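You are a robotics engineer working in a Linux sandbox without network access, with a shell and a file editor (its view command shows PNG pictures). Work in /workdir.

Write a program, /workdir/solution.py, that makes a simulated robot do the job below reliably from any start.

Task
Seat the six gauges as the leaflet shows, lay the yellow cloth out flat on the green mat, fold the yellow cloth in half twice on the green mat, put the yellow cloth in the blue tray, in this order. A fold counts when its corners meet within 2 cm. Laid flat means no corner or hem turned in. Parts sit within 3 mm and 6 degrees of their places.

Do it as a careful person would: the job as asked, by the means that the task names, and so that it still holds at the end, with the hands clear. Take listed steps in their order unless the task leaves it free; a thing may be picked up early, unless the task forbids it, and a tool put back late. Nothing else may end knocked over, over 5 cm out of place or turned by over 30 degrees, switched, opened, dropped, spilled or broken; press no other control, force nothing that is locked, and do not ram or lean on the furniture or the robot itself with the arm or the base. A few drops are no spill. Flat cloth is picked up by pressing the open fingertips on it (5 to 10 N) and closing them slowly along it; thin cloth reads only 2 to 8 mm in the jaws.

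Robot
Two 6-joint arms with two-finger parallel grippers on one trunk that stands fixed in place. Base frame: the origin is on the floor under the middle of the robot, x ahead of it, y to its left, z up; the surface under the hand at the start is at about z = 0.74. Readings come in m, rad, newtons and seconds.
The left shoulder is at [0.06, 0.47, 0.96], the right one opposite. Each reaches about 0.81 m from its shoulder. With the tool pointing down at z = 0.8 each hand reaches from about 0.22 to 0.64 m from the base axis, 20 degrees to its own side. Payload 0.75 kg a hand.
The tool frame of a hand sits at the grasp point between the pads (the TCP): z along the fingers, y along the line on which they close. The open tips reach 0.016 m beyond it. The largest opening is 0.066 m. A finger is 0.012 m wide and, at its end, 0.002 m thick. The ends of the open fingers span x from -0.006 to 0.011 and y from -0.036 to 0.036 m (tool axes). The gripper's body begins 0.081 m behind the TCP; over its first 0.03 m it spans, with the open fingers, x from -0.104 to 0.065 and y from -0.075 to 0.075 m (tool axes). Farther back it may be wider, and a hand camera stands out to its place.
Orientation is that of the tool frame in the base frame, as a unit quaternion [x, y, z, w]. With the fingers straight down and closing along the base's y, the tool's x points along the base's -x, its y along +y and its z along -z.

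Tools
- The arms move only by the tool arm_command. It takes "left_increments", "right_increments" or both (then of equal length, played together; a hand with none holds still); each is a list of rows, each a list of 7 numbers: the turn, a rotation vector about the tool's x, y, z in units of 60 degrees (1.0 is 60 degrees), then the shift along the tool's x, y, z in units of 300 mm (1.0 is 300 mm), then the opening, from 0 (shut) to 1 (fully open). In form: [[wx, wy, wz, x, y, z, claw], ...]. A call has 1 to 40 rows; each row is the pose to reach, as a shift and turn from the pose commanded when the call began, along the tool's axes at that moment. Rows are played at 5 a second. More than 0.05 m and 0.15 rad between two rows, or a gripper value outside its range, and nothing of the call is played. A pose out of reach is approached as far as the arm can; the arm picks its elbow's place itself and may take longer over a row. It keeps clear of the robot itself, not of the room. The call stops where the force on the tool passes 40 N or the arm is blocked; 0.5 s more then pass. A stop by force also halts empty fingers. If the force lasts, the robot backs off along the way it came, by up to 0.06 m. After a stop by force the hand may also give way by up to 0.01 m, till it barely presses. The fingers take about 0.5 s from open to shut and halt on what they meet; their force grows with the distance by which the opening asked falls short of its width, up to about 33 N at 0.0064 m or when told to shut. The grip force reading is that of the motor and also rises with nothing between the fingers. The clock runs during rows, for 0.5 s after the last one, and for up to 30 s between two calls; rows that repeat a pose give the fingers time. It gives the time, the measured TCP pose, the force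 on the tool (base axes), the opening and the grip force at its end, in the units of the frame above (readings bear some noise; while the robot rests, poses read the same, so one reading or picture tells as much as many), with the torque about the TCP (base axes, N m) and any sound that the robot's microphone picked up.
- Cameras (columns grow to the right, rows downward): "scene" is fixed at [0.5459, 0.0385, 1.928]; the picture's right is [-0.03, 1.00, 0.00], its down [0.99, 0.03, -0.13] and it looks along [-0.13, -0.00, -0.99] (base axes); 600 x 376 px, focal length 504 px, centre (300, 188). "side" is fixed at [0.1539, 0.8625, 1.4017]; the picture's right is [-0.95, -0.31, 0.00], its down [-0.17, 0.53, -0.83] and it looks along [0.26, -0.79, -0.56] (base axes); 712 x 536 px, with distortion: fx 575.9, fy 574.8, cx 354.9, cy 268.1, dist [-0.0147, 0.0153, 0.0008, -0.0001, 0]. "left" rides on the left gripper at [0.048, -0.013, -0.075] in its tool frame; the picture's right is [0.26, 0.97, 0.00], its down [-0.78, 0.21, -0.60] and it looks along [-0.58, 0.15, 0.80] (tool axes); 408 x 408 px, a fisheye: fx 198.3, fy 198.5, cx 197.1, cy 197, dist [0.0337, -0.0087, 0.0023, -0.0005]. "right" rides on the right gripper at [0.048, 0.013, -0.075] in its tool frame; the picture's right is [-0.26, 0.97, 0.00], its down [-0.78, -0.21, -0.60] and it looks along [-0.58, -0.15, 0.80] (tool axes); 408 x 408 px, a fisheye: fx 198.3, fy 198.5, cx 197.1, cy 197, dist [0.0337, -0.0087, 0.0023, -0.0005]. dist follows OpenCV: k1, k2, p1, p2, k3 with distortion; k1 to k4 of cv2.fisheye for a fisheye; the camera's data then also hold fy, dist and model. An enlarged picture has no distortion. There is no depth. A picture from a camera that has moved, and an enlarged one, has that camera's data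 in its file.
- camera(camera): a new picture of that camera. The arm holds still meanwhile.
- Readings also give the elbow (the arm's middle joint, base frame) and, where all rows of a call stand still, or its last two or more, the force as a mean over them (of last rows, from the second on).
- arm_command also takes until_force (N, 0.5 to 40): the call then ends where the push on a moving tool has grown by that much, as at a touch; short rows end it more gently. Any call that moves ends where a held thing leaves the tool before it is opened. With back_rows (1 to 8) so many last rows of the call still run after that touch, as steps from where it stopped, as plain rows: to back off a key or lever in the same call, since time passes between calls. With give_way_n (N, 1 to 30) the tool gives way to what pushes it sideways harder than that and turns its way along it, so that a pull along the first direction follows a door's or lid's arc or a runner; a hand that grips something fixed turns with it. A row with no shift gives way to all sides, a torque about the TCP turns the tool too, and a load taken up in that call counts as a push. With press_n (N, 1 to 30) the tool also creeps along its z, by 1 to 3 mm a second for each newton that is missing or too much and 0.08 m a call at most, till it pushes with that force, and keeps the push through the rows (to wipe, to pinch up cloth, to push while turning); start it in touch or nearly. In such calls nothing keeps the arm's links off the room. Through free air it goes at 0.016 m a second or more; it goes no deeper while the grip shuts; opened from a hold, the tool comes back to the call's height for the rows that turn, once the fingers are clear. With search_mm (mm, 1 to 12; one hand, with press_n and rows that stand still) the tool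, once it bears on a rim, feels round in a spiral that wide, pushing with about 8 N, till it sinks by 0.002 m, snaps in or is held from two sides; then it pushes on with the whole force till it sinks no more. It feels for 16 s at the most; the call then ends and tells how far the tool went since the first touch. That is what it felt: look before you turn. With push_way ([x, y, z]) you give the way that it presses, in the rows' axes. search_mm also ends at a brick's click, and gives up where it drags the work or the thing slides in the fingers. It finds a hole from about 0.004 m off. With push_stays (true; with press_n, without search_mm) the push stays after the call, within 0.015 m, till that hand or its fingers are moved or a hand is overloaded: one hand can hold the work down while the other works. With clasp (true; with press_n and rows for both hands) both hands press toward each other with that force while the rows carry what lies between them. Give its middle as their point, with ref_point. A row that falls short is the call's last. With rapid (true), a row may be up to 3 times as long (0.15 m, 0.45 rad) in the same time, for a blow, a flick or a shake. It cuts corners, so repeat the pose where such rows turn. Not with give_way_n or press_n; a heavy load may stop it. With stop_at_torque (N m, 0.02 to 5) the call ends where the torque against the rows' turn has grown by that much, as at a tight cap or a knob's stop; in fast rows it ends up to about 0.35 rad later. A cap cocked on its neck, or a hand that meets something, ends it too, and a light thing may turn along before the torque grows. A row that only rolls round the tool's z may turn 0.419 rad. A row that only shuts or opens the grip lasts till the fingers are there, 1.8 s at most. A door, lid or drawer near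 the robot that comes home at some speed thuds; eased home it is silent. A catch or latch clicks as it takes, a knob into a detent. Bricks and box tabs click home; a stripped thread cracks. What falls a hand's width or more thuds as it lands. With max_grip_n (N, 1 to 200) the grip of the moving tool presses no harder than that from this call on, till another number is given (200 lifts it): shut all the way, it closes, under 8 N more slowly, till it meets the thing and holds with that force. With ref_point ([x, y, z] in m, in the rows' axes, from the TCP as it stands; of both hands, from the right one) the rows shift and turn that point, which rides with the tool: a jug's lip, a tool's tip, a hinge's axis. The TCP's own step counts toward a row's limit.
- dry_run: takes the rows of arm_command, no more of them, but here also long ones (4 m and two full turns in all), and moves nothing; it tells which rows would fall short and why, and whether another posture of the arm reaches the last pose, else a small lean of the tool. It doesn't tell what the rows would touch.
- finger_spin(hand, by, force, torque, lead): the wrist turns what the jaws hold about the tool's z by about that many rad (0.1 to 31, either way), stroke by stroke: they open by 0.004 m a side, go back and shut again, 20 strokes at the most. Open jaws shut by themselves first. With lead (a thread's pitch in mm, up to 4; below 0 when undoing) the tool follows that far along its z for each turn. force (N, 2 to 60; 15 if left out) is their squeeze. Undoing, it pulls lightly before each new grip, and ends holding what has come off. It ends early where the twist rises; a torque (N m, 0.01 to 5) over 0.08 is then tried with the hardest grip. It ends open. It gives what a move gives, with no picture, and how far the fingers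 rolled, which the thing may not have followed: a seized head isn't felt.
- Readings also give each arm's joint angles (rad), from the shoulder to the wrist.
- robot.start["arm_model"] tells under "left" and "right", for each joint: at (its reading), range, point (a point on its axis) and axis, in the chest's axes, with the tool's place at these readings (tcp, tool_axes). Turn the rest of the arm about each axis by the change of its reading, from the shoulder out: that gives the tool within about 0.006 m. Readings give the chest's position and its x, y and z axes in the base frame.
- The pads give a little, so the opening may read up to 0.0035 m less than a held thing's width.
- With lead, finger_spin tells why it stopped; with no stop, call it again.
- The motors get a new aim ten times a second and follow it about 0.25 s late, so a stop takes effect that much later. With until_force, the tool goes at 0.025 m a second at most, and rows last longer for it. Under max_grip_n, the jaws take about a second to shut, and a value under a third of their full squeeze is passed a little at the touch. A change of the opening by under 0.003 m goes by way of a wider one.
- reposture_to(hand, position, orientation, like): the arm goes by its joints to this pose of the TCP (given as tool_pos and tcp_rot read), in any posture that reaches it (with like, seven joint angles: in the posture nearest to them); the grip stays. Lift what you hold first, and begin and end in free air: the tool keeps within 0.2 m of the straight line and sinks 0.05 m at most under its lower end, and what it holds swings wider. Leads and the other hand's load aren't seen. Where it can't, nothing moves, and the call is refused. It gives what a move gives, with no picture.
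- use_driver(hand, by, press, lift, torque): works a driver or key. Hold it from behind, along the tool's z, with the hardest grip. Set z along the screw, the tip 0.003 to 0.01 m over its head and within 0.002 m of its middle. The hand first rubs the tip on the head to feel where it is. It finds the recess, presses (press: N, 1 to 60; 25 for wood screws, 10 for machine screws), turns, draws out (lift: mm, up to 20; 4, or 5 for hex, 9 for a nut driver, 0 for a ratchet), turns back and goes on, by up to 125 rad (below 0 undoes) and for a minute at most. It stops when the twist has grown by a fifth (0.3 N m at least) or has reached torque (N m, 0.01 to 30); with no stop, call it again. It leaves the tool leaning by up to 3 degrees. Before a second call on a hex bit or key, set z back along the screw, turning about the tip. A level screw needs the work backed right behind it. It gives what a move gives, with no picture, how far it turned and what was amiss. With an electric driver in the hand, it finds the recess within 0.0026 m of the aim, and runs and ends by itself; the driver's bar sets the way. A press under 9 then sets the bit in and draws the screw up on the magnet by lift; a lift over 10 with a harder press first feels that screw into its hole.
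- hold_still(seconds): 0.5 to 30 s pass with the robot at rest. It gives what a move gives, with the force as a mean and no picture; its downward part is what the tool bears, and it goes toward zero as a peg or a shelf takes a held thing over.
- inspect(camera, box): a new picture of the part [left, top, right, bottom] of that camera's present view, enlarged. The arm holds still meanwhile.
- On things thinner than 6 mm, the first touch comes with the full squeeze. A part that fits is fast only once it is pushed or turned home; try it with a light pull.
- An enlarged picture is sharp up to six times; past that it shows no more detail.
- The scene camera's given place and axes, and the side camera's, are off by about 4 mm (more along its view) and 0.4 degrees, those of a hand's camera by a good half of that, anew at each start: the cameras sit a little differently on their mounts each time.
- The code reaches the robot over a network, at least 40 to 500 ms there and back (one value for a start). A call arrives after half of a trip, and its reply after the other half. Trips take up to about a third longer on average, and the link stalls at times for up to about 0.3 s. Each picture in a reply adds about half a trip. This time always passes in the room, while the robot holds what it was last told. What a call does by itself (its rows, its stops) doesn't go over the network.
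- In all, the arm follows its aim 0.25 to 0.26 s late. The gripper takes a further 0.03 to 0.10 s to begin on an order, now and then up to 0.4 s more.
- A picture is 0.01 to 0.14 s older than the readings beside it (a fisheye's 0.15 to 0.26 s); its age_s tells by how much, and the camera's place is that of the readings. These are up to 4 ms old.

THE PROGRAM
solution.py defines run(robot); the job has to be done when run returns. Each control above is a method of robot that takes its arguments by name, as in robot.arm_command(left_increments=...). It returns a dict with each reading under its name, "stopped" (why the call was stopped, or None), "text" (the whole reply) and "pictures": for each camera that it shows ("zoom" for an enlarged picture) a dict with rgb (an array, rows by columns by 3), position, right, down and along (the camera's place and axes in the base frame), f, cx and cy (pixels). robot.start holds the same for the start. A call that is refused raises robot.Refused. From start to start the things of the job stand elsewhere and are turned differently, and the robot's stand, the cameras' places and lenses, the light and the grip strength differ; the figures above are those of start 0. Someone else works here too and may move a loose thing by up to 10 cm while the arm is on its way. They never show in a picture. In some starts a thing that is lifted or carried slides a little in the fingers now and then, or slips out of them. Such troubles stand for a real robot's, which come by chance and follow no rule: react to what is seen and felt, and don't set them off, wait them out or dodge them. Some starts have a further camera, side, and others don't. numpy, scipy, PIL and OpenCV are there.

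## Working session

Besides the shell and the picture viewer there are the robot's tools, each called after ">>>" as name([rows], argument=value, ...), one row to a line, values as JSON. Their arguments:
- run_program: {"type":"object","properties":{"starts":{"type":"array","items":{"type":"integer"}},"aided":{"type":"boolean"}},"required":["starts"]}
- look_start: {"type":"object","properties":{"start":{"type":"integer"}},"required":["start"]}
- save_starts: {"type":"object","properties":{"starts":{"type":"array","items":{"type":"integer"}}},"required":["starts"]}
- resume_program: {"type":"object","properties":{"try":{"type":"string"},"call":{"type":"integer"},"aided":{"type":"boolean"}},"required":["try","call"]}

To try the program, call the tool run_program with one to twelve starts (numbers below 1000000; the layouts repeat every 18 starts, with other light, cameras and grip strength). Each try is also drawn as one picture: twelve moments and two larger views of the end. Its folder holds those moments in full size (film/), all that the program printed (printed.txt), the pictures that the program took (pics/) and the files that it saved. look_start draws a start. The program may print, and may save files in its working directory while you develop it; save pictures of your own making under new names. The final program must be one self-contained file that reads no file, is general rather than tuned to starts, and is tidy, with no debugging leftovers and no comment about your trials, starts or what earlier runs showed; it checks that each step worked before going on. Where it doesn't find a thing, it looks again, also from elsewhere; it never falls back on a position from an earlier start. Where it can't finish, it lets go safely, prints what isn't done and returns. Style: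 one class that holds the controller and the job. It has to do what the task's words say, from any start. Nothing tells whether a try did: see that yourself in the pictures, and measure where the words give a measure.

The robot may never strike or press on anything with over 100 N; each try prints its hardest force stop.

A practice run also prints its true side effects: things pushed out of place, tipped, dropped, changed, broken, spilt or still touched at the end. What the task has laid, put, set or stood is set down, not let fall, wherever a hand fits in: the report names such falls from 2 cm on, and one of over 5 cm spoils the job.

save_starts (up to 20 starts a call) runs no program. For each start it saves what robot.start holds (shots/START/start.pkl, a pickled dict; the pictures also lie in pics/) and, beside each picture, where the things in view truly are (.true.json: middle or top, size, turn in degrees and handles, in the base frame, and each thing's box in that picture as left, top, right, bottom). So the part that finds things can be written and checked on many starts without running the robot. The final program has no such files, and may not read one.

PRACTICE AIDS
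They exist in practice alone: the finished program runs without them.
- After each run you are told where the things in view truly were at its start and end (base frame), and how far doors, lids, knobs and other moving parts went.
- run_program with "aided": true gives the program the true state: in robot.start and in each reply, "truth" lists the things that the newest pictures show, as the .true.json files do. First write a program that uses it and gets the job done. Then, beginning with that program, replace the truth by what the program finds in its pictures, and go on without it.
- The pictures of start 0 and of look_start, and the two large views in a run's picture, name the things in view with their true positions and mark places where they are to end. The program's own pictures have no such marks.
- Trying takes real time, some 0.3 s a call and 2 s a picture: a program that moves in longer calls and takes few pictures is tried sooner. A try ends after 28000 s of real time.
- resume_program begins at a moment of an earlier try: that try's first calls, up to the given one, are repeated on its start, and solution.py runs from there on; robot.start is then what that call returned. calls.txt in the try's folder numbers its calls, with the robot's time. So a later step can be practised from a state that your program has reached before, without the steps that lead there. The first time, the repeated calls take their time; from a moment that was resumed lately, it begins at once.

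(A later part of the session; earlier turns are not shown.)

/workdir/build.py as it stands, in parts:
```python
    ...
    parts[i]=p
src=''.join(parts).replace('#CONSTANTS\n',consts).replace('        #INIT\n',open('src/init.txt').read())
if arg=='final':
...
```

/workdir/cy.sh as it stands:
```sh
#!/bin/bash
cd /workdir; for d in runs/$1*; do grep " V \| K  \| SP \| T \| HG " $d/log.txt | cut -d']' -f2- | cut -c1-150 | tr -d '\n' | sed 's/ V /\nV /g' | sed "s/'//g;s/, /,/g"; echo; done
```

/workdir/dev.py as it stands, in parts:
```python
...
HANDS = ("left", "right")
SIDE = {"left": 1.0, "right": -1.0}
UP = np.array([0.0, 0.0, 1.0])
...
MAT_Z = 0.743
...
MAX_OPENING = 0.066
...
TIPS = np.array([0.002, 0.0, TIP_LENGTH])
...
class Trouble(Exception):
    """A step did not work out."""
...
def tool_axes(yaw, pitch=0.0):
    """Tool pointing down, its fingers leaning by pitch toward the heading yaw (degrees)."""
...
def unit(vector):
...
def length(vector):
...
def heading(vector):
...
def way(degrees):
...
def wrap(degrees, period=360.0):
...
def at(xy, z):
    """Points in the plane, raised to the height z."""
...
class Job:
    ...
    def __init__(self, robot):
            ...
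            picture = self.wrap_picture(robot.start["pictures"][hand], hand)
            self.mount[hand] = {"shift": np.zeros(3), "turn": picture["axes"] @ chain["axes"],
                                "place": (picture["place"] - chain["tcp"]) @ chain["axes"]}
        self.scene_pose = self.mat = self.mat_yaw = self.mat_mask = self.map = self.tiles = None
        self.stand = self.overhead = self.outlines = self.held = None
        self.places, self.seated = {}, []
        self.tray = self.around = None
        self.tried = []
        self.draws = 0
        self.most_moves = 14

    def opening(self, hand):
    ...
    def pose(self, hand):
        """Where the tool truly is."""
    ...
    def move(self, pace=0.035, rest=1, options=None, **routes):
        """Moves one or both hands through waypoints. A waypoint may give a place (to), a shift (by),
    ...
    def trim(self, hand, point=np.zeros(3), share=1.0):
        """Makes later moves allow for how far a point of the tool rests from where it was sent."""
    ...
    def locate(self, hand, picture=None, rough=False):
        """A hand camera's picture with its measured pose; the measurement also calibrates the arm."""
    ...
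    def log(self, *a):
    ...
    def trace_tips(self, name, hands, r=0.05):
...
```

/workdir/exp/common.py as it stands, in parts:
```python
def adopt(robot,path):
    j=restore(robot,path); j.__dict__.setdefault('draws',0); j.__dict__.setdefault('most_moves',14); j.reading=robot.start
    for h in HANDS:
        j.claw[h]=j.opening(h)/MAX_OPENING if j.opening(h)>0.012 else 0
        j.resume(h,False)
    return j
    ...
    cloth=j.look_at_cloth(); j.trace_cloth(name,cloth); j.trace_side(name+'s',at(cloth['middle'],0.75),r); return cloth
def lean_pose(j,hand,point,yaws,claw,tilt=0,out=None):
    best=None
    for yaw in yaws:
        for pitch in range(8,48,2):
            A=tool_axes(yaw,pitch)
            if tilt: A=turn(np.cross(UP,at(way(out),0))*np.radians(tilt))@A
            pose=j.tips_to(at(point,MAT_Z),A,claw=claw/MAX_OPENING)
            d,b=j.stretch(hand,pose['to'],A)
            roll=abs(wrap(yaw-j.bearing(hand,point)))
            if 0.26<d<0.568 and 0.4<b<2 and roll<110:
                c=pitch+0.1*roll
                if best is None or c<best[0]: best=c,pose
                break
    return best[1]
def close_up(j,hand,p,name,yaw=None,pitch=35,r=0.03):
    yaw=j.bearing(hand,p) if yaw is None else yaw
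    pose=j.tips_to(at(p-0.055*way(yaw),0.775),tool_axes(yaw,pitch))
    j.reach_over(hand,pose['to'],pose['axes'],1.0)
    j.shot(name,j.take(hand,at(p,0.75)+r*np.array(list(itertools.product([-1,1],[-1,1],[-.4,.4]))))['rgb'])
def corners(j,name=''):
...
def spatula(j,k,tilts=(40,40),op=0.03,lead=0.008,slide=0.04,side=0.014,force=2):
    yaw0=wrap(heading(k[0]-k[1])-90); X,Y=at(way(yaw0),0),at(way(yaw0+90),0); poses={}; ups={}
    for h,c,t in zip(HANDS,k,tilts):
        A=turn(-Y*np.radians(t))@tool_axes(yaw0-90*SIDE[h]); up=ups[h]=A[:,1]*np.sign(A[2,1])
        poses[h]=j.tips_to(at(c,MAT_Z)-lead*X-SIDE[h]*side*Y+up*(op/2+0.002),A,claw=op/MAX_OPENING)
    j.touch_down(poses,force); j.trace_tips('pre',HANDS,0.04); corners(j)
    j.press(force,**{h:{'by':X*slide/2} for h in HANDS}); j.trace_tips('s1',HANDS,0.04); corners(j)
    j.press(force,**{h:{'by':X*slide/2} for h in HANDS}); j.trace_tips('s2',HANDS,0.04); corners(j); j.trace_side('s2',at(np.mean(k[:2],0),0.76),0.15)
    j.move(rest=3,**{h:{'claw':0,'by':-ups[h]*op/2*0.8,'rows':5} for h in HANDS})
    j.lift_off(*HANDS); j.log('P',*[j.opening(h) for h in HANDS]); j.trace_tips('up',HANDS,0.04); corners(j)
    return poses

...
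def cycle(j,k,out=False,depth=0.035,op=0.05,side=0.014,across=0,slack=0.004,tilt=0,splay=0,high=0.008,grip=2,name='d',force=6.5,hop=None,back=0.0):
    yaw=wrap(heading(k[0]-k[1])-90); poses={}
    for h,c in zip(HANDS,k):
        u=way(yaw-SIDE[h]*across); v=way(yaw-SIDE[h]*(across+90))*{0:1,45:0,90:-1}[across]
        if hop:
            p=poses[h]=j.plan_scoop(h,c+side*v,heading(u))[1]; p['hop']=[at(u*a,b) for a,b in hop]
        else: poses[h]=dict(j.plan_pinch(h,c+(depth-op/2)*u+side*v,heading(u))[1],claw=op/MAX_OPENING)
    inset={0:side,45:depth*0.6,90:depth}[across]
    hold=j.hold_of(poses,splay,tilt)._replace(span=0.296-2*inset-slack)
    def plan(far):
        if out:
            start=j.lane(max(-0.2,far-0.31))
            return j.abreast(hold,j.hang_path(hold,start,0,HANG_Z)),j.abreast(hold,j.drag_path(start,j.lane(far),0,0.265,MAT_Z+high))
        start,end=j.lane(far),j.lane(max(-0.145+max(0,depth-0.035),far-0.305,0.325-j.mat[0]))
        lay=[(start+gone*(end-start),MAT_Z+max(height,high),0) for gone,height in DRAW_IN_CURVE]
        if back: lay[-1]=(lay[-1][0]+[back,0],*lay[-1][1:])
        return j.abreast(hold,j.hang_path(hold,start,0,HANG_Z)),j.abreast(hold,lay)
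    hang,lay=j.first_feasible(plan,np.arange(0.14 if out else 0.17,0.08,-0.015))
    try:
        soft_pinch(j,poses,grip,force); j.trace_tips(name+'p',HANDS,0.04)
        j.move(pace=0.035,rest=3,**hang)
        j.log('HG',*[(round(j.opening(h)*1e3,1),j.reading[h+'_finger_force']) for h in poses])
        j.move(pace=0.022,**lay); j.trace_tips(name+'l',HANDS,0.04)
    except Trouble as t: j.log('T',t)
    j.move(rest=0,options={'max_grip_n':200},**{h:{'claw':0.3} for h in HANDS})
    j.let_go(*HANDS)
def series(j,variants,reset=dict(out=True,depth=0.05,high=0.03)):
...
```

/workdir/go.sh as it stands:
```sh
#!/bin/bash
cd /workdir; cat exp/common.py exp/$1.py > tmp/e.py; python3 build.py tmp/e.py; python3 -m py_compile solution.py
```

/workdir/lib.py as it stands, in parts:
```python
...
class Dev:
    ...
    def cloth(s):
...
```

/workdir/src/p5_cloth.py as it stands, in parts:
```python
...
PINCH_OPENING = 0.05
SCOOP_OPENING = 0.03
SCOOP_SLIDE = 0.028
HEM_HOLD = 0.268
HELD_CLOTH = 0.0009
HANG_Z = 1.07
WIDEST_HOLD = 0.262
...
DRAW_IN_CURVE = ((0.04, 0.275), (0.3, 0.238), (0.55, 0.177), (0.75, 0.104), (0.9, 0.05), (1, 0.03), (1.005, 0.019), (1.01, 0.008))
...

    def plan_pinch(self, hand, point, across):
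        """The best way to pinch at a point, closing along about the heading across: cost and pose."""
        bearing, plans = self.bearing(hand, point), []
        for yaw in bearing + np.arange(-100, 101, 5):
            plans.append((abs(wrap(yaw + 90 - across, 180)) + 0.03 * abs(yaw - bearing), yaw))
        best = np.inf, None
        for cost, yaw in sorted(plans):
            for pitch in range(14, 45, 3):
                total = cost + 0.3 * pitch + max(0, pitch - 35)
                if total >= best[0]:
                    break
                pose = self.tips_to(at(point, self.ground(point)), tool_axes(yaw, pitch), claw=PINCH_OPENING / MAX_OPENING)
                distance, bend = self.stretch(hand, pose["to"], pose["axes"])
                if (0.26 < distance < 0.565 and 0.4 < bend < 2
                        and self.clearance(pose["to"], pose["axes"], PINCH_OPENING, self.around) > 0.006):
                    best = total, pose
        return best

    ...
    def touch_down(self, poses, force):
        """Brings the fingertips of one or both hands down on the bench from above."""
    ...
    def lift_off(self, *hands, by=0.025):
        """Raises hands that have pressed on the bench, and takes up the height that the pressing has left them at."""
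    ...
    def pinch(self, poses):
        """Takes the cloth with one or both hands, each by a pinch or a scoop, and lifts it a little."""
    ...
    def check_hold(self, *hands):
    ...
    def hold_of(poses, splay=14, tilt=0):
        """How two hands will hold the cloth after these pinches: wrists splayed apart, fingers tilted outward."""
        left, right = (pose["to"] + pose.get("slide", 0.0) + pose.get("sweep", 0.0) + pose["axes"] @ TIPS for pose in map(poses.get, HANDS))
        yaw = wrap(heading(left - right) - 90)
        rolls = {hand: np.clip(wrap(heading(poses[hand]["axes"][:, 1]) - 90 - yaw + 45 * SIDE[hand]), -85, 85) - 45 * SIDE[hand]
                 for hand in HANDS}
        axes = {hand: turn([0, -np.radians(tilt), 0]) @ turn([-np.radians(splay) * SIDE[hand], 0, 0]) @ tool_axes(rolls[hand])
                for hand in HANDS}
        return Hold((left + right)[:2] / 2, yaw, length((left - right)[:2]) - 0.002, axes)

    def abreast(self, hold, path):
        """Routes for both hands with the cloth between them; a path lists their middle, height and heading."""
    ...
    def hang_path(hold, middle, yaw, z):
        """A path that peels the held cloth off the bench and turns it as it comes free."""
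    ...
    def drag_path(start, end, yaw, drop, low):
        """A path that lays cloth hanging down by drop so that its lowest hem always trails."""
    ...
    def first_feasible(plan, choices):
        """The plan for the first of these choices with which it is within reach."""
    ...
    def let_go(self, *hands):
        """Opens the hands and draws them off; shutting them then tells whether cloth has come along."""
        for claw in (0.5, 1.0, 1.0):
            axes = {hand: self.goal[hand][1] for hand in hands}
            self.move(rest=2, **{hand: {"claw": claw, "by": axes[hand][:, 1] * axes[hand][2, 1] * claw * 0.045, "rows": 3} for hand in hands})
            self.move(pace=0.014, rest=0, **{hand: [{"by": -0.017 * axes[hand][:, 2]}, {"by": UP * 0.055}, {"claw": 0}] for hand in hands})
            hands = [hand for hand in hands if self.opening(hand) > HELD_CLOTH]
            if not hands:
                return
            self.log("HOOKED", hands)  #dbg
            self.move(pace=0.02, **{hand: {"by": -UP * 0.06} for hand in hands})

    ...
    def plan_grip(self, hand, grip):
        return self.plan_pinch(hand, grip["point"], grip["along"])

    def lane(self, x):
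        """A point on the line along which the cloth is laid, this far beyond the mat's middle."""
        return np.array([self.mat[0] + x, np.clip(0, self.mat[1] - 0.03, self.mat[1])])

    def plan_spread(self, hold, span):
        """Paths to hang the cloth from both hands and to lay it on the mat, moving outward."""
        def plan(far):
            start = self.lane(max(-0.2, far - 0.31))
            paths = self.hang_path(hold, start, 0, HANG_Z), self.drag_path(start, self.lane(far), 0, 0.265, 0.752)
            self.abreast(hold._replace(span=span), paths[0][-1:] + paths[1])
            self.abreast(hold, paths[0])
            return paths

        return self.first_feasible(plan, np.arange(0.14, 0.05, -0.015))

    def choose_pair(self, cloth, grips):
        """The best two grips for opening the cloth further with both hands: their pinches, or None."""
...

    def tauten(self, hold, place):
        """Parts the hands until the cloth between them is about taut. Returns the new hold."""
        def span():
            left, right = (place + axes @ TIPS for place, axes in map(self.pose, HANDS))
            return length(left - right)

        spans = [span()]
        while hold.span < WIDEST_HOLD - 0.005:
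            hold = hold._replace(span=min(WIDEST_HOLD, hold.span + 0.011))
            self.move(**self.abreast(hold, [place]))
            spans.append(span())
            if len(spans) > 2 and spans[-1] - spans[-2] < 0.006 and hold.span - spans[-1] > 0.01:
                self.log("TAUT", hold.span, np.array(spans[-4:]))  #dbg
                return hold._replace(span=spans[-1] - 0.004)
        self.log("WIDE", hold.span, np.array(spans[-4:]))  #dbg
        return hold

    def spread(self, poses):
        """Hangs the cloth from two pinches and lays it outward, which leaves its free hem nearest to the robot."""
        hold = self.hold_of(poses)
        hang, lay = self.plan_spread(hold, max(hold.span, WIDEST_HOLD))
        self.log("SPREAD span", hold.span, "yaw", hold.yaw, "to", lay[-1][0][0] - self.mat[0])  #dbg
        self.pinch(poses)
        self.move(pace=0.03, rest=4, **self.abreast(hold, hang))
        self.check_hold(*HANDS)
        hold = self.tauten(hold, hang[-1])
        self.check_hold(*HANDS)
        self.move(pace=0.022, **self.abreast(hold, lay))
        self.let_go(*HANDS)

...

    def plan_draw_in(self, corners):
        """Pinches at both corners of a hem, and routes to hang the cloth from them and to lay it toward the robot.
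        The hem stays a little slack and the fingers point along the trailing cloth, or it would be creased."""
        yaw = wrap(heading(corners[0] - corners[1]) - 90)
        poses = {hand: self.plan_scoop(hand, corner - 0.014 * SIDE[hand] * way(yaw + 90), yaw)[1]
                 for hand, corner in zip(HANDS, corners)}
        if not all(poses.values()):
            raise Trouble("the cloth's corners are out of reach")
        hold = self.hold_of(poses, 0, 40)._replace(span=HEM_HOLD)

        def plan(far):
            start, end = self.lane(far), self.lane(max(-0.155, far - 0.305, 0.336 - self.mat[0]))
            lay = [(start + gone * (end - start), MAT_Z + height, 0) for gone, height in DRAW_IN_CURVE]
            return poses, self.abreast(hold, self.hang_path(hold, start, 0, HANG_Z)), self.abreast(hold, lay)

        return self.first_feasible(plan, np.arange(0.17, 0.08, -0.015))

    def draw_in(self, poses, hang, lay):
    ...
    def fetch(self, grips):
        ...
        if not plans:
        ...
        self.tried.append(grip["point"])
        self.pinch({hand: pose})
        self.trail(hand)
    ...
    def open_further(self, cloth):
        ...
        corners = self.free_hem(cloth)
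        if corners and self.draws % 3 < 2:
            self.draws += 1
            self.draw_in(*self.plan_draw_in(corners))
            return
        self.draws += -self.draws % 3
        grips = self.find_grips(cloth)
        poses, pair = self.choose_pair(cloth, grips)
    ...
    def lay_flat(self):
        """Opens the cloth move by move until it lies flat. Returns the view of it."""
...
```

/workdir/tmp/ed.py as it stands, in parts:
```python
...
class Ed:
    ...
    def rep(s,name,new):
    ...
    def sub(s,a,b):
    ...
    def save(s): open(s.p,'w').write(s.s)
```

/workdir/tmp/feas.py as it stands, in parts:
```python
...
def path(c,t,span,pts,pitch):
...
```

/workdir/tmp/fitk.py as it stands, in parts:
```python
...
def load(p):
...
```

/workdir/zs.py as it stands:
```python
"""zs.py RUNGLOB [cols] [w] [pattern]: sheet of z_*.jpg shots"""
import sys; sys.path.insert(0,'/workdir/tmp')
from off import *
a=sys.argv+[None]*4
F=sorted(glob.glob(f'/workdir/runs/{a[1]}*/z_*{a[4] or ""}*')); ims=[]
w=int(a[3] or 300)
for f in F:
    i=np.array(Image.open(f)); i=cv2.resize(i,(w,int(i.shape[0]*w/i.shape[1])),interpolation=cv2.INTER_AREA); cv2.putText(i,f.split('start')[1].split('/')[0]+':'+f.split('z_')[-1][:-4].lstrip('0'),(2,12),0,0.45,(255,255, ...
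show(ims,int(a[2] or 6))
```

View /workdir/tmp/sheet.png

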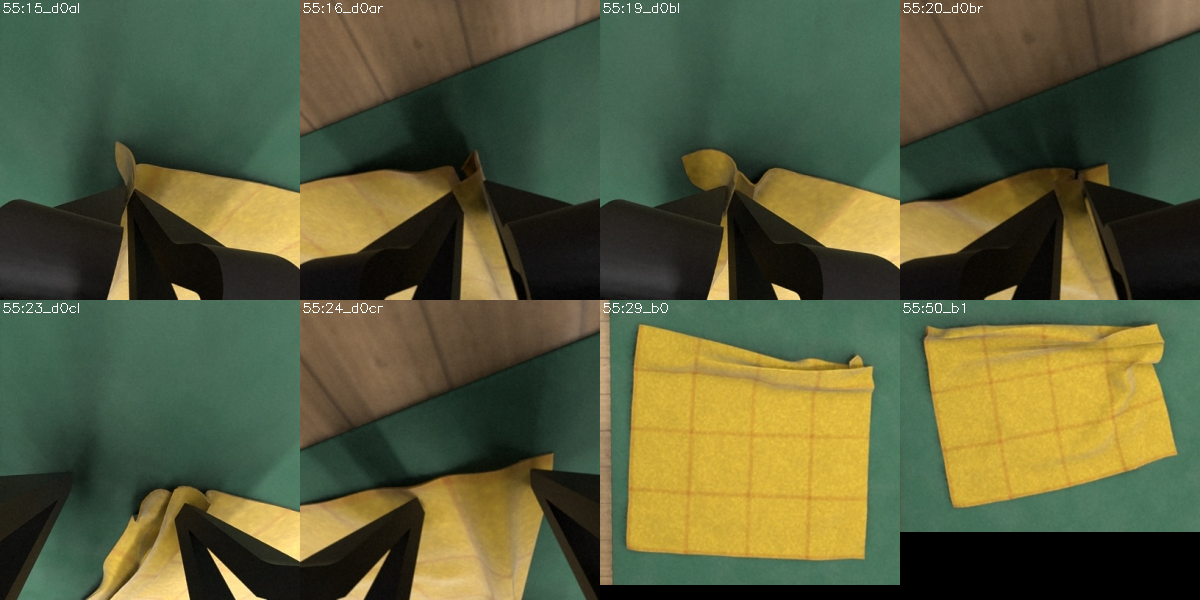

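```bash
cd /workdir && grep " mv " runs/085*/log.txt | cut -c1-200 | sed -n 1,16p
```

```text
[c4 t540 w2] mv 14 l:[0.396,0.133,0.793] e[-5.4,-2.3,-1.3] F[3,-1,5] w49.8 g0.1 r:[0.402,-0.134,0.791] e[-5.2,-1.8,-3.0] F[4,3,5] w50.2 g0.0
[c7 t543 w5] mv 4 l:[0.4,0.132,0.765] e[-0.9,-2.6,1.4] F[-1,0,5] w49.8 g0.0 r:[0.406,-0.132,0.764] e[-1.6,0.7,-0.3] F[-3,-1,5] w50.2 g0.0
[c8 t545 w7] mv 5 l:[0.401,0.132,0.763] e[-0.1,-3.4,-1.5] F[-3,3,16] w49.8 g0.2 r:[0.407,-0.131,0.762] e[-0.2,1.4,-1.6] F[-4,-4,15] w49.2 g0.0 {'press_n': 6.5, 'push_way': [0.24192189559954677, 0.0, 0
[c9 t548 w11] mv 8 l:[0.404,0.13,0.763] e[3.0,-4.6,-0.9] F[-1,0,1] w4.6 g1.2 r:[0.41,-0.13,0.763] e[2.2,2.3,-1.2] F[2,1,2] w10.6 g19.4 {'max_grip_n': 200} stopped in row 8 (left hand): the held thing 
[c10 t550 w14] mv 4 l:[0.404,0.131,0.763] e[0.5,0.2,-0.1] F[-5,4,4] w3.3 g1.1 r:[0.41,-0.13,0.763] e[0.3,-0.1,0.0] F[-4,-3,4] w10.2 g21.9 {'max_grip_n': 200}
[c11 t551 w15] mv 3 l:[0.405,0.131,0.763] e[0.5,0.1,0.1] F[-7,4,3] w3.0 g3.4 r:[0.41,-0.13,0.763] e[0.3,-0.2,0.2] F[-5,-4,3] w12.5 g3.6 {'max_grip_n': 2.5}
[c12 t552 w18] mv 4 l:[0.406,0.131,0.789] e[1.6,0.2,1.1] F[-2,2,-9] w3.0 g3.5 r:[0.41,-0.131,0.787] e[0.7,-0.9,-0.4] F[-1,0,-9] w12.5 g3.7
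[c13 t557 w24] mv 19 l:[0.664,0.138,1.06] e[-3.6,-0.7,1.1] F[-21,7,-4] w3.0 g3.3 r:[0.666,-0.138,1.06] e[-1.5,0.4,0.4] F[-23,-8,-4] w12.2 g3.2
[c14 t562 w31] mv 21 l:[0.422,0.132,0.789] e[1.3,-0.7,-0.6] F[15,-12,-6] w3.0 g2.8 r:[0.422,-0.131,0.79] e[1.2,1.0,1.2] F[15,12,-6] w12.5 g4.1
[c17 t564 w35] mv 6 l:[0.433,0.129,0.771] e[4.1,-3.4,6.9] F[-9,6,8] w3.0 g4.0 r:[0.43,-0.132,0.767] e[1.1,0.0,3.0] F[-13,-9,5] w12.5 g3.6
[c18 t566 w39] mv 5 l:[0.433,0.129,0.768] e[4.4,-3.5,4.7] F[-7,5,6] w3.0 g3.3 r:[0.431,-0.131,0.763] e[2.5,1.0,-0.8] F[-15,-12,13] w12.9 g4.2 {'press_n': 3, 'push_way': [0.17357868342969157, -0.004678
[c21 t568 w43] mv 1 l:[0.433,0.129,0.767] e[4.2,-3.1,3.0] F[-2,1,5] w7.6 g0.1 r:[0.432,-0.131,0.763] e[3.5,1.7,-0.7] F[-6,-5,11] w10.9 g14.2 {'max_grip_n': 200}
[c22 t570 w46] mv 8 l:[0.41,0.134,0.763] e[16.6,-2.5,-0.3] F[19,-8,6] w58.4 g0.1 r:[0.412,-0.133,0.765] e[18.5,3.5,0.9] F[20,9,9] w58.4 g0.0 {'press_n': 3, 'push_way': [0.17357868342969157, -0.0046782
[c25 t573 w50] mv 6 l:[0.393,0.135,0.806] e[-0.6,-0.9,-17.4] F[0,1,-8] w60.1 g0.0 r:[0.394,-0.135,0.804] e[0.4,1.0,-19.5] F[9,6,-7] w60.1 g0.1
[c26 t576 w51] mv 15 l:[0.151,0.224,1.057] e[1.1,3.5,-3.1] F[4,-11,4] w60.1 g0.1 r:[0.152,-0.22,1.058] e[1.8,0.5,-2.3] F[4,11,4] w60.1 g0.1
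[c31 t581 w55] mv 16 l:[0.455,0.13,0.795] e[-0.5,1.1,0.8] F[3,-2,5] w50.5 g0.1 r:[0.41,-0.132,0.794] e[1.2,0.6,-0.5] F[4,4,6] w50.2 g0.2
```

```bash
cd /workdir && cat > exp/e35.py <<'EOF'
def run(robot):
    j=adopt(robot,'/workdir/runs/078_start55/state_b1.pkl')
    series(j,[dict(tilt=40,slack=0.008,splay=8,depth=d,op=0.046) for d in (0.026,0.022,0.03,0.026,0.018,0.024,0.028,0.032)],reset=dict(out=True,depth=0.075,high=0.04,slack=0.012,splay=10))
EOF
./go.sh e35
```

```text
(no output)
```

>>> resume_program(try="078_start55", call=290, aided=true)

```text
start 55: the program ran to its end; ended at 755 s after 114 calls; force stops 0; side effects: none; picture: runs/086_start55/film.png
truly, at the start (base frame, m): green plug gauge middle [0.341, 0.231, 0.778], turned -74.0 degrees; orange plug gauge middle [0.33, 0.326, 0.778], turned -102.0 degrees; blue plug gauge middle [0.43, 0.564, 0.778], turned 67.0 degrees; black plug gauge middle [0.47, 0.445, 0.778], turned -1.0 degrees; small ring gauge middle [0.372, 0.417, 0.748], turned -155.0 degrees; large ring gauge middle [0.526, 0.507, 0.75], turned 5.0 degrees; yellow cloth middle [0.414, -0.378, 0.759], its own corners [[0.354, -0.329, 0.765], [0.393, -0.428, 0.742], [0.354, -0.422, 0.741], [0.449, -0.274, 0.741]], 19% lying open; green mat top [0.511, 0.02, 0.743], turned 90.0 degrees; cloth tray top [0.636, -0.315, 0.744], turned -90.0 degrees; gauge stand middle [0.586, 0.355, 0.762], turned -90.0 degrees; blue tray middle [0.636, -0.315, 0.755], turned -90.0 degrees
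truly, at the end (base frame, m): green plug gauge middle [0.614, 0.43, 0.792], turned 6.0 degrees; orange plug gauge middle [0.615, 0.382, 0.792], turned -141.0 degrees; blue plug gauge middle [0.616, 0.331, 0.792], turned 80.0 degrees; black plug gauge middle [0.617, 0.279, 0.792], turned -47.0 degrees; small ring gauge middle [0.56, 0.4, 0.778], turned -152.0 degrees; large ring gauge middle [0.561, 0.308, 0.78], turned -27.0 degrees; yellow cloth middle [0.341, -0.125, 0.765], its own corners [[0.345, -0.18, 0.752], [0.272, -0.17, 0.751], [0.299, -0.108, 0.741], [0.362, -0.075, 0.75]], 19% lying open; green mat top [0.511, 0.02, 0.743], turned 90.0 degrees; cloth tray top [0.636, -0.315, 0.744], turned -90.0 degrees
```

```bash
cd /workdir && ./cy.sh 086 | sed 's/tilt: 40,slack: 0.008,splay: 8,//'; python3 zs.py 086 6 240;  grep " s[1] " runs/086*/log.txt | cut -d']' -f2- | tr -d '\n'
```

```text
V 0 0 {depth: 0.026,op: 0.046} SP (2.0,2.7) (3.0,3.2) HG (2.0,3.2) (3.0,3.4) K  0.99 [133,-193,3] [-136,-170,1] [-143,118,1] [153,100,2]
V 1 0 {depth: 0.022,op: 0.046} SP (2.0,3.2) (2.6,3.8) HG (2.0,3.1) (3.0,3.8) K  0.98 [131,-197,3] [-137,-170,2] [-134,117,10] [153,97,2]
V 2 0 {depth: 0.03,op: 0.046} SP (2.0,3.5) (3.6,3.5) HG (2.0,2.5) (3.6,3.3) K  0.92 [93,-210,1] [-141,-172,3] [-150,115,7] [139,81,3]
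V 2 1 {out: True,depth: 0.075,high: 0.04,slack: 0.012,splay: 10} SP (3.0,3.3) (3.6,3.3) HG (3.0,3.3) (3.6,3.8) K  0.71 [-1,-209,1] [100,-171,2] [131,113,4] [-69,65,1]
V 3 0 {depth: 0.026,op: 0.046} SP (2.3,3.0) (3.0,2.8) HG (2.3,2.9) (3.0,3.1) K  0.96 [-154,-180,6] [116,-182,15] [140,107,1] [-127,107,1]
V 3 1 {out: True,depth: 0.075,high: 0.04,slack: 0.012,splay: 10} SP (5.3,2.3) (3.0,3.1) T stopped in row 12 (left hand): the held thing left the tool; the commanded pose is now the measured one K  0.19 [-163,-205,9] [-236,-195,8] [-209,-133,-2] [-146,-100,7]
 s1 (3.3, 0.0) (3.3, 0.1) s1 (4.3, 8.0) (5.0, 5.1) s1 (9.2, 6.6) (10.9, 10.3) s1 (3.3, 0.3) (4.3, 0.3) s1 (6.3, 10.7) (4.6, 3.8) s1 (5.3, 6.7) (4.0, 0.6)
```

View /workdir/tmp/sheet.png

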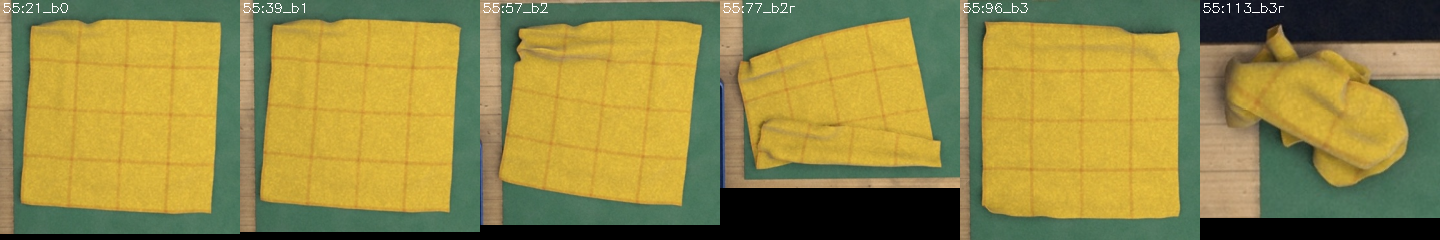

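```bash
cd /workdir && cp src/p5_cloth.py tmp/p5_scoop.py && cat tmp/ed.py && python3 - <<'EOF'
import sys; sys.path.insert(0,'tmp')
from ed import Ed
e=Ed('p5_cloth.py')
e.sub("""SCOOP_OPENING = 0.03
SCOOP_SLIDE = 0.028
HEM_HOLD = 0.268
""","""GATHERED = 0.0038
LIGHT_GRIP = 2.5
FIRM_GRIP = 5
HEM_HOLD = 0.26
""")
e.rep('plan_scoop','')
e.rep('touch_down','''    def touch_down(self, poses):
        """Presses the open fingertips of one or both hands on the cloth."""
        self.move(**{hand: [dict(pose, to=at(pose["to"], 0.9)), {"by": UP * (pose["to"][2] - 0.865)}] for hand, pose in poses.items()})
        for hand in poses:
            self.locate(hand)
            self.trim(hand)
        self.move(pace=0.012, **{hand: {"to": pose["to"] + UP * 0.005} for hand, pose in poses.items()})
        down = unit(sum(-UP @ self.goal[hand][1] for hand in poses))
        self.move(rest=0, options={"press_n": 6.5, "push_way": down.tolist()}, **{hand: {"rows": 5} for hand in poses})

    def jaws(self, hands, opening, force=200, rows=1):
        """Brings the jaws to an opening; cloth that shifts between them may stop a call on the way."""
        for _ in range(4):
            with contextlib.suppress(Trouble):
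                self.move(rest=2, options={"max_grip_n": force}, **{hand: {"claw": opening / MAX_OPENING, "rows": rows} for hand in hands})
                return
            rows = 2
        self.claw.update({hand: opening / MAX_OPENING for hand in hands})
''')
e.rep('press','')
e.rep('pinch','''    def pinch(self, poses, force):
        """Gathers the cloth with one or both hands and lifts it a little. It is held lightly, because
        a hard squeeze leaves kinks. A hand that gets nothing tries again farther in."""
        for attempt in range(3):
            self.touch_down({hand: dict(pose, to=pose["to"] + at(attempt * pose["inward"], 0)) for hand, pose in poses.items()})
            self.trace_tips("pre", poses)  #dbg
            self.jaws(poses, GATHERED, rows=6)
            self.jaws(poses, 0, force)
            self.lift_off(*poses)
            self.log("PINCH", *[f"{h[0]}{self.opening(h) * 1e3:.1f}mm/{self.reading[h + '_finger_force']:.0f}N" for h in poses])  #dbg
            self.trace_tips("pin", poses)  #dbg
            poses = {hand: pose for hand, pose in poses.items() if self.opening(hand) < HELD_CLOTH}
            if not poses:
                return
            self.move(rest=0, options={"max_grip_n": 200}, **{hand: {"by": UP * 0.03} for hand in poses})
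        self.check_hold(*poses)
''')
e.sub('''def plan_pinch(self, hand, point, across):
        """The best way to pinch at a point, closing along about the heading across: cost and pose."""''','''def plan_pinch(self, hand, point, across, inward):
        """The best way to pinch at a point, closing along about the heading across: cost and pose.
        The heading inward leads farther onto the cloth."""''')
e.sub("tool_axes(yaw, pitch), claw=PINCH_OPENING / MAX_OPENING)","tool_axes(yaw, pitch),\n                                    claw=PINCH_OPENING / MAX_OPENING, inward=0.005 * way(inward))")
e.sub('''(pose["to"] + pose.get("slide", 0.0) + pose.get("sweep", 0.0) + pose["axes"] @ TIPS for pose in map(poses.get, HANDS))''','''(poses[hand]["to"] + poses[hand]["axes"] @ TIPS for hand in HANDS)''')
e.sub('''return self.plan_pinch(hand, grip["point"], grip["along"])''','''return self.plan_pinch(hand, grip["point"], grip["along"], grip["along"] + 90)''')
e.sub('''            self.move(rest=2, **{hand: {"claw": claw, "by": axes[hand][:, 1] * axes[hand][2, 1] * claw * 0.045, "rows": 3} for hand in hands})
            self.move(pace=0.014, rest=0, **{hand: [{"by": -0.017 * axes[hand][:, 2]}, {"by": UP * 0.055}, {"claw": 0}] for hand in hands})
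''','''            self.jaws(hands, 0.01 + max(self.opening(hand) for hand in hands) * (claw < 1))
            self.move(rest=2, **{hand: {"claw": claw, "by": axes[hand][:, 1] * axes[hand][2, 1] * claw * 0.045, "rows": 3} for hand in hands})
            self.move(pace=0.014, rest=0, **{hand: [{"by": -0.017 * axes[hand][:, 2]}, {"by": UP * 0.055}] for hand in hands})
            self.jaws(hands, 0)
''')
e.sub('''            self.jaws(hands, 0.01 + max(self.opening(hand) for hand in hands) * (claw < 1))
''','''            self.jaws(hands, 0.016)
''')
e.sub('''        self.pinch(poses)
        self.move(pace=0.03, rest=4, **self.abreast(hold, hang))''','''        self.pinch(poses, FIRM_GRIP)
        self.move(pace=0.03, rest=4, **self.abreast(hold, hang))''')
e.sub("self.pinch({hand: pose})","self.pinch({hand: pose}, FIRM_GRIP)")
e.rep('plan_draw_in','''    def plan_draw_in(self, corners):
        """Shallow pinches at both corners of a hem, and routes to hang the cloth from them and to lay it toward the robot.
        The hem stays a little slack and the fingers point along the trailing cloth, or it would be creased."""
        yaw = wrap(heading(corners[0] - corners[1]) - 90)
        poses = {hand: self.plan_pinch(hand, corner - 0.001 * way(yaw) - 0.014 * SIDE[hand] * way(yaw + 90), yaw, yaw)[1]
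                 for hand, corner in zip(HANDS, corners)}
        if not all(poses.values()):
            raise Trouble("the cloth's corners are out of reach")
        hold = self.hold_of(poses, 8, 40)._replace(span=HEM_HOLD)

        def plan(far):
            start, end = self.lane(far), self.lane(max(-0.145, far - 0.305, 0.325 - self.mat[0]))
            lay = [(start + gone * (end - start), MAT_Z + height, 0) for gone, height in DRAW_IN_CURVE]
            return poses, self.abreast(hold, self.hang_path(hold, start, 0, HANG_Z)), self.abreast(hold, lay)

        return self.first_feasible(plan, np.arange(0.17, 0.08, -0.015))
''')
e.sub('''        self.pinch(poses)
        self.move(pace=0.03, rest=4, **hang)''','''        self.pinch(poses, LIGHT_GRIP)
        self.move(pace=0.035, rest=3, **hang)''')
e.sub("np.clip(0, self.mat[1] - 0.03, self.mat[1])","np.clip(0, self.mat[1] - 0.012, self.mat[1])")
e.rep('tauten','''    def tauten(self, hold, place):
        """Parts the hands until the cloth between them is about taut, which shows as a growing lag. Returns the new hold."""
        def lag():
            left, right = (place + axes @ TIPS for place, axes in map(self.pose, HANDS))
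            return hold.span - length(left - right)

        lags = []
        while hold.span < WIDEST_HOLD - 0.005:
            hold = hold._replace(span=min(WIDEST_HOLD, hold.span + 0.009))
            self.move(**self.abreast(hold, [place]))
            lags.append(lag())
            if lags[-1] > max(0.008, min(lags[-3:]) + 0.005):
                self.log("TAUT", hold.span, np.array(lags[-6:]) * 1e3)  #dbg
                return hold._replace(span=hold.span - lags[-1] - 0.004)
        self.log("WIDE", hold.span, np.array(lags[-6:]) * 1e3)  #dbg
        return hold
''')
e.rep('plan_spread','''    def plan_spread(self, hold, span):
        """Paths to hang the cloth from both hands and to lay it on the mat, moving outward."""
        def plan(far):
            start = self.lane(max(-0.2, far - 0.31, 0.28 - self.mat[0]))
            paths = (self.hang_path(hold, self.lane(-0.12), 0, HANG_Z),
                     [(start, HANG_Z, 0)] + self.drag_path(start, self.lane(far), 0, 0.25, MAT_Z + 0.035))
            self.abreast(hold._replace(span=span), paths[0][-1:] + paths[1])
            self.abreast(hold, paths[0])
            return paths

        return self.first_feasible(plan, np.arange(0.14, 0.05, -0.015))
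''')
e.sub('''        if corners and self.draws % 3 < 2:
            self.draws += 1
            self.draw_in(*self.plan_draw_in(corners))
            return
        self.draws += -self.draws % 3
''','''        if corners and not self.drawn_in:
            self.drawn_in = True
            self.draw_in(*self.plan_draw_in(corners))
            return
        self.drawn_in = False
''')
e.save()
s=open('src/init.txt').read().replace("self.draws = 0","self.drawn_in = False"); open('src/init.txt','w').write(s)
s=open('exp/common.py').read()
s=s[:s.index("def lean_pose")]+s[s.index("def close_up"):s.index("def dab")]
s=s.replace("setdefault('draws',0)","setdefault('drawn_in',False)")
open('tmp/common_old.py','w').write(open('exp/common.py').read()); open('exp/common.py','w').write(s)
EOF
cat exp/e24.py cs.sh cl.py; cat > exp/e38.py <<'EOF'
def run(robot):
    import glob
    t=[x for x in robot.start['truth'] if x['name']=='yellow cloth']
    best=None
    for f in glob.glob('/workdir/runs/065_start*/state_seated.pkl'):
        import pickle
        r=pickle.load(open(f,'rb'))['reading']
        d=abs(r['time_s']-robot.start['time_s'])
        if best is None or d<best[0]: best=d,f
    j=adopt(robot,best[1]); j.most_moves=12
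    try: j.lay_flat(); j.log('FLAT DONE')
    except Trouble as t: j.log('FAIL',t)
EOF
./go.sh e38; grep "STATE seated" runs/065*/log.txt
```

```text
import re
class Ed:
    def __init__(s,p): s.p='/workdir/src/'+p; s.s=open(s.p).read()
    def rep(s,name,new):
        m=re.search(r'(    @staticmethod\n)?    def '+name+r'\(.*?(?=\n    def |\n    @staticmethod|\n    # -----|\Z)',s.s,re.S)
        s.s=s.s[:m.start()]+new.strip('\n')+'\n'+s.s[m.end():] if new else s.s[:m.start()]+s.s[m.end()+1:]
    def sub(s,a,b):
        assert a in s.s,a
        s.s=s.s.replace(a,b)
    def save(s): open(s.p,'w').write(s.s)
def run(robot):
    j=Job(Spy(robot)); j.log('go'); j.survey(); j.calibrate()
    try: j.seat_gauges()
    except Trouble as e: j.log('GAUGES FAILED',e); j.look_at_gauges()
    j.log('GAUGES DONE',len(j.seated)); j.save_state('seated')
    cloth=j.lay_flat(); j.log('IS FLAT'); j.save_state('flat')
    j.fold_once(cloth)
    j.trace_cloth('half',j.look_at_cloth())
#!/bin/bash
# cs.sh RUN : one line a cloth move
for d in /workdir/runs/$1*; do echo "== ${d##*/}"; grep -h "PINCH\|TAUT\|SPREAD\|DRAW\|FETCH\|TRUE\|TROUBLE\|corner dist\|FLAT\|HOOKED\|GAUGES" $d/log.txt | tr -s ' ' | sed -e 's/^\[\(c[0-9]*\) [^]]*\] TRUE/TRUE \1/' -e 's/^\[[^]]*\] //' -e 's/SPREAD span \(0...\).*/S\1/' -e 's/ 0\.[78][0-9]* gaps.*//' -e 's/ [0-9.]*N//g' -e 's/true corner dist/d/' -e 's/PINCH/P/' -e 's/mm//g' -e 's/TAUT.*/T/' -e 's/FLAT? 0\.[0-8].*//' -e 's/FLAT? \(0\....\)[0-9]*/F\1/' -e 's/\.[0-9]\?\([] ]\)/\1/g' | tr '\n' '|' | sed -e 's/|TRUE/\n/g' -e 's/||*/|/g' | cut -c1-130; echo; done
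"""cl.py RUN [cols] [w]: sheet of the cloth views of a run, one row a start"""
import sys,glob,pickle,numpy as np,cv2
from PIL import Image
w=int(sys.argv[2]) if len(sys.argv)>2 else 150
rows=[]
for d in sorted(glob.glob(f'/workdir/runs/{sys.argv[1]}*')):
    r=[]
    for f in sorted(glob.glob(d+'/d_*_cloth.pkl')):
        D=pickle.load(open(f,'rb')); c=D['cloth']; im=c['image'].copy()
        if D['truth']:
            for k in D['truth']['own_corners']: cv2.circle(im,tuple(((np.array(k[:2])-c['origin'])[::-1]*1000).astype(int).tolist()),9,(255,0,255),2)
        T=np.full((440,440,3),60,np.uint8); im=im[:440,:440]; T[:im.shape[0],:im.shape[1]]=im
        T=cv2.resize(T,(w,w),interpolation=cv2.INTER_AREA); cv2.putText(T,d.split('start')[1]+':'+f.split('_')[-2].lstrip('0'),(2,w-4),0,0.4,(255,255,255),1); r.append(T)
    if r: rows.append(r)
n=int(sys.argv[3]) if len(sys.argv)>3 else max(map(len,rows))
rows=[r[i:i+n] for r in rows for i in range(0,len(r),n)]
Image.fromarray(np.vstack([np.hstack(r+[np.zeros((w,w,3),np.uint8)]*(n-len(r))) for r in rows])).save('/workdir/tmp/sheet.png')
runs/065_start55/log.txt:[c138 t224 w253] STATE seated
runs/065_start56/log.txt:[c162 t246 w317] STATE seated
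runs/065_start57/log.txt:[c155 t233 w265] STATE seated
runs/065_start59/log.txt:[c143 t216 w251] STATE seated
```

>>> resume_program(try="065_start56", call=164, aided=true)

```text
start 56: the program ran to its end; ended at 755 s after 235 calls; force stops 0; side effects: none; picture: runs/087_start56/film.png
truly, at the start (base frame, m): green plug gauge middle [0.304, 0.08, 0.778], turned -22.0 degrees; orange plug gauge middle [0.355, 0.314, 0.778], turned -51.0 degrees; blue plug gauge middle [0.424, 0.256, 0.778], turned -6.0 degrees; black plug gauge middle [0.32, 0.217, 0.778], turned -40.0 degrees; small ring gauge middle [0.415, 0.347, 0.748], turned -18.0 degrees; large ring gauge middle [0.379, 0.111, 0.75], turned 79.0 degrees; yellow cloth middle [0.389, -0.525, 0.76], its own corners [[0.323, -0.467, 0.767], [0.364, -0.608, 0.742], [0.347, -0.574, 0.783], [0.394, -0.398, 0.741]], 23% lying open; green mat top [0.461, -0.13, 0.743], turned 90.0 degrees; cloth tray top [0.586, -0.465, 0.744], turned -90.0 degrees; gauge stand middle [0.536, 0.205, 0.762], turned -90.0 degrees; blue tray middle [0.586, -0.465, 0.755], turned -90.0 degrees
truly, at the end (base frame, m): green plug gauge middle [0.569, 0.28, 0.792], turned 16.0 degrees; orange plug gauge middle [0.569, 0.232, 0.792], turned 2.0 degrees; blue plug gauge middle [0.569, 0.182, 0.792], turned 15.0 degrees; black plug gauge middle [0.57, 0.13, 0.792], turned 1.0 degrees; small ring gauge middle [0.514, 0.251, 0.778], turned -23.0 degrees; large ring gauge middle [0.515, 0.16, 0.78], turned 103.0 degrees; yellow cloth middle [0.512, -0.152, 0.751], its own corners [[0.546, 0.035, 0.759], [0.434, -0.186, 0.752], [0.486, -0.272, 0.744], [0.41, -0.125, 0.752]], 42% lying open; green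 mat top [0.461, -0.13, 0.743], turned 90.0 degrees; cloth tray top [0.586, -0.465, 0.744], turned -90.0 degrees; gauge stand middle [0.539, 0.204, 0.762], turned -90.0 degrees; blue tray middle [0.586, -0.465, 0.755], turned -90.0 degrees; leaflet middle [0.791, -0.072, 0.873], turned -85.0 degrees; knurled spindle nut middle [0.506, 0.44, 0.749], turned -90.0 degrees
Trying again: stopped in row 2 (right hand): the held thing left the tool; the commanded pose is now the measured one
```

>>> resume_program(try="065_start57", call=158, aided=true)

```text
start 57: the program ran to its end; ended at 655 s after 209 calls; force stops 0; side effects: none; picture: runs/088_start57/film.png
truly, at the start (base frame, m): green plug gauge middle [0.359, 0.158, 0.778], turned 139.0 degrees; orange plug gauge middle [0.404, 0.239, 0.778], turned 56.0 degrees; blue plug gauge middle [0.359, 0.373, 0.778], turned 77.0 degrees; black plug gauge middle [0.493, 0.293, 0.778], turned -75.0 degrees; small ring gauge middle [0.341, 0.297, 0.748], turned 77.0 degrees; large ring gauge middle [0.483, 0.192, 0.75], turned -92.0 degrees; yellow cloth middle [0.414, -0.431, 0.757], its own corners [[0.323, -0.428, 0.741], [0.391, -0.515, 0.742], [0.428, -0.516, 0.77], [0.453, -0.298, 0.742]], 28% lying open; green mat top [0.511, -0.08, 0.743], turned 90.0 degrees; cloth tray top [0.636, -0.415, 0.744], turned -90.0 degrees; gauge stand middle [0.586, 0.255, 0.762], turned -90.0 degrees
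truly, at the end (base frame, m): green plug gauge middle [0.618, 0.33, 0.792], turned -148.0 degrees; orange plug gauge middle [0.618, 0.282, 0.792], turned 114.0 degrees; blue plug gauge middle [0.618, 0.232, 0.792], turned 153.0 degrees; black plug gauge middle [0.619, 0.18, 0.792], turned -9.0 degrees; small ring gauge middle [0.563, 0.302, 0.778], turned 92.0 degrees; large ring gauge middle [0.563, 0.21, 0.78], turned -82.0 degrees; yellow cloth middle [0.498, -0.083, 0.745], its own corners [[0.354, 0.067, 0.744], [0.353, -0.216, 0.744], [0.634, -0.231, 0.756], [0.649, 0.061, 0.745]], 98% lying open; green mat top [0.511, -0.08, 0.743], turned 90.0 degrees; cloth tray top [0.636, -0.415, 0.744], turned -90.0 degrees
Trying again: stopped in row 2 (right hand): the held thing left the tool; the commanded pose is now the measured one
Trying again: stopped in row 2 (right hand): the held thing left the tool; the commanded pose is now the measured one
```

```bash
cd /workdir && ./cs.sh 087; ./cs.sh 088; python3 cl.py '08[78]' 200 6
```

```text
== 087_start56
TRUE c2 0.23|FETCH right 0.3892|P r4.5/5N
 c19 0.25|FETCH right 0.5231|P r5.5/7N
 c35 0.26|d 4 10|S0.18|P l2.5/7N r4.5/4N
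 c62 0.3|FETCH right 0.5501|P r2.2/6N
 c78 0.41|d 5 65|S0.27|P l3.2/6N r3.7/5N
 c95 0.46|d 4 31|S0.21|P l3.0/7N r6.0/7N|T
 c117 0.67|d 5 42|S0.20|P l2.7/6N r3.0/4N|T
 c139 0.72|d 4 61|S0.20|P l2.5/7N r2.2/5N|TROUBLE stopped in row 2 (right hand): the held thing left the tool; the coanded pose is
 c163 0.31|d 5 58|S0.22|P l2.5/7N r6.0/7N
 c185 0.36|d 5 76|S0.25|P l2.5/7N r3.5/4N
 c203 0.37|d 5 66|S0.26|P l3.5/8N r4.0/3N
 c221 0.37|d 4 54|S0.27|P l4.5/7N r2.5/7N|

== 088_start57
TRUE c2 0.28|FETCH right 0.8331|P r4.6/6N
 c18 0.3|d 70 112|S0.18|P l2.9/6N r2.2/5N|TROUBLE stopped in row 2 (right hand): the held thing left the tool; the coanded pose is
 c44 0.4|d 4 69|S0.25|P l3.1/6N r3.6/6N
 c64 0.41|d 79 3|S0.19|P l2.9/6N r11.5/6N|TROUBLE stopped in row 2 (right hand): the held thing left the tool; the coanded pose is
 c89 0.32|d 26 68|S0.15|P l2.9/6N r5.8/4N|T
 c112 0.42|d 83 57|S0.23|P l2.6/5N r7.4/6N
 c133 0.58|d 24 11|S0.25|P l2.9/5N r2.6/5N
 c152 0.82|DRAW IN|P l1.9/3N r2.9/3N
 c171 0.98|F0.955 [290 280 297 303] [ 3 2 11 8 ]|d 3 4|S0.26|P l2.6/5N r2.6/6N
 c190 0.85|DRAW IN|P l2.2/3N r2.4/4N
 c209 0.98|F0.966 [293 284 297 302] [1 7 2 8]|FLAT DONE|
```

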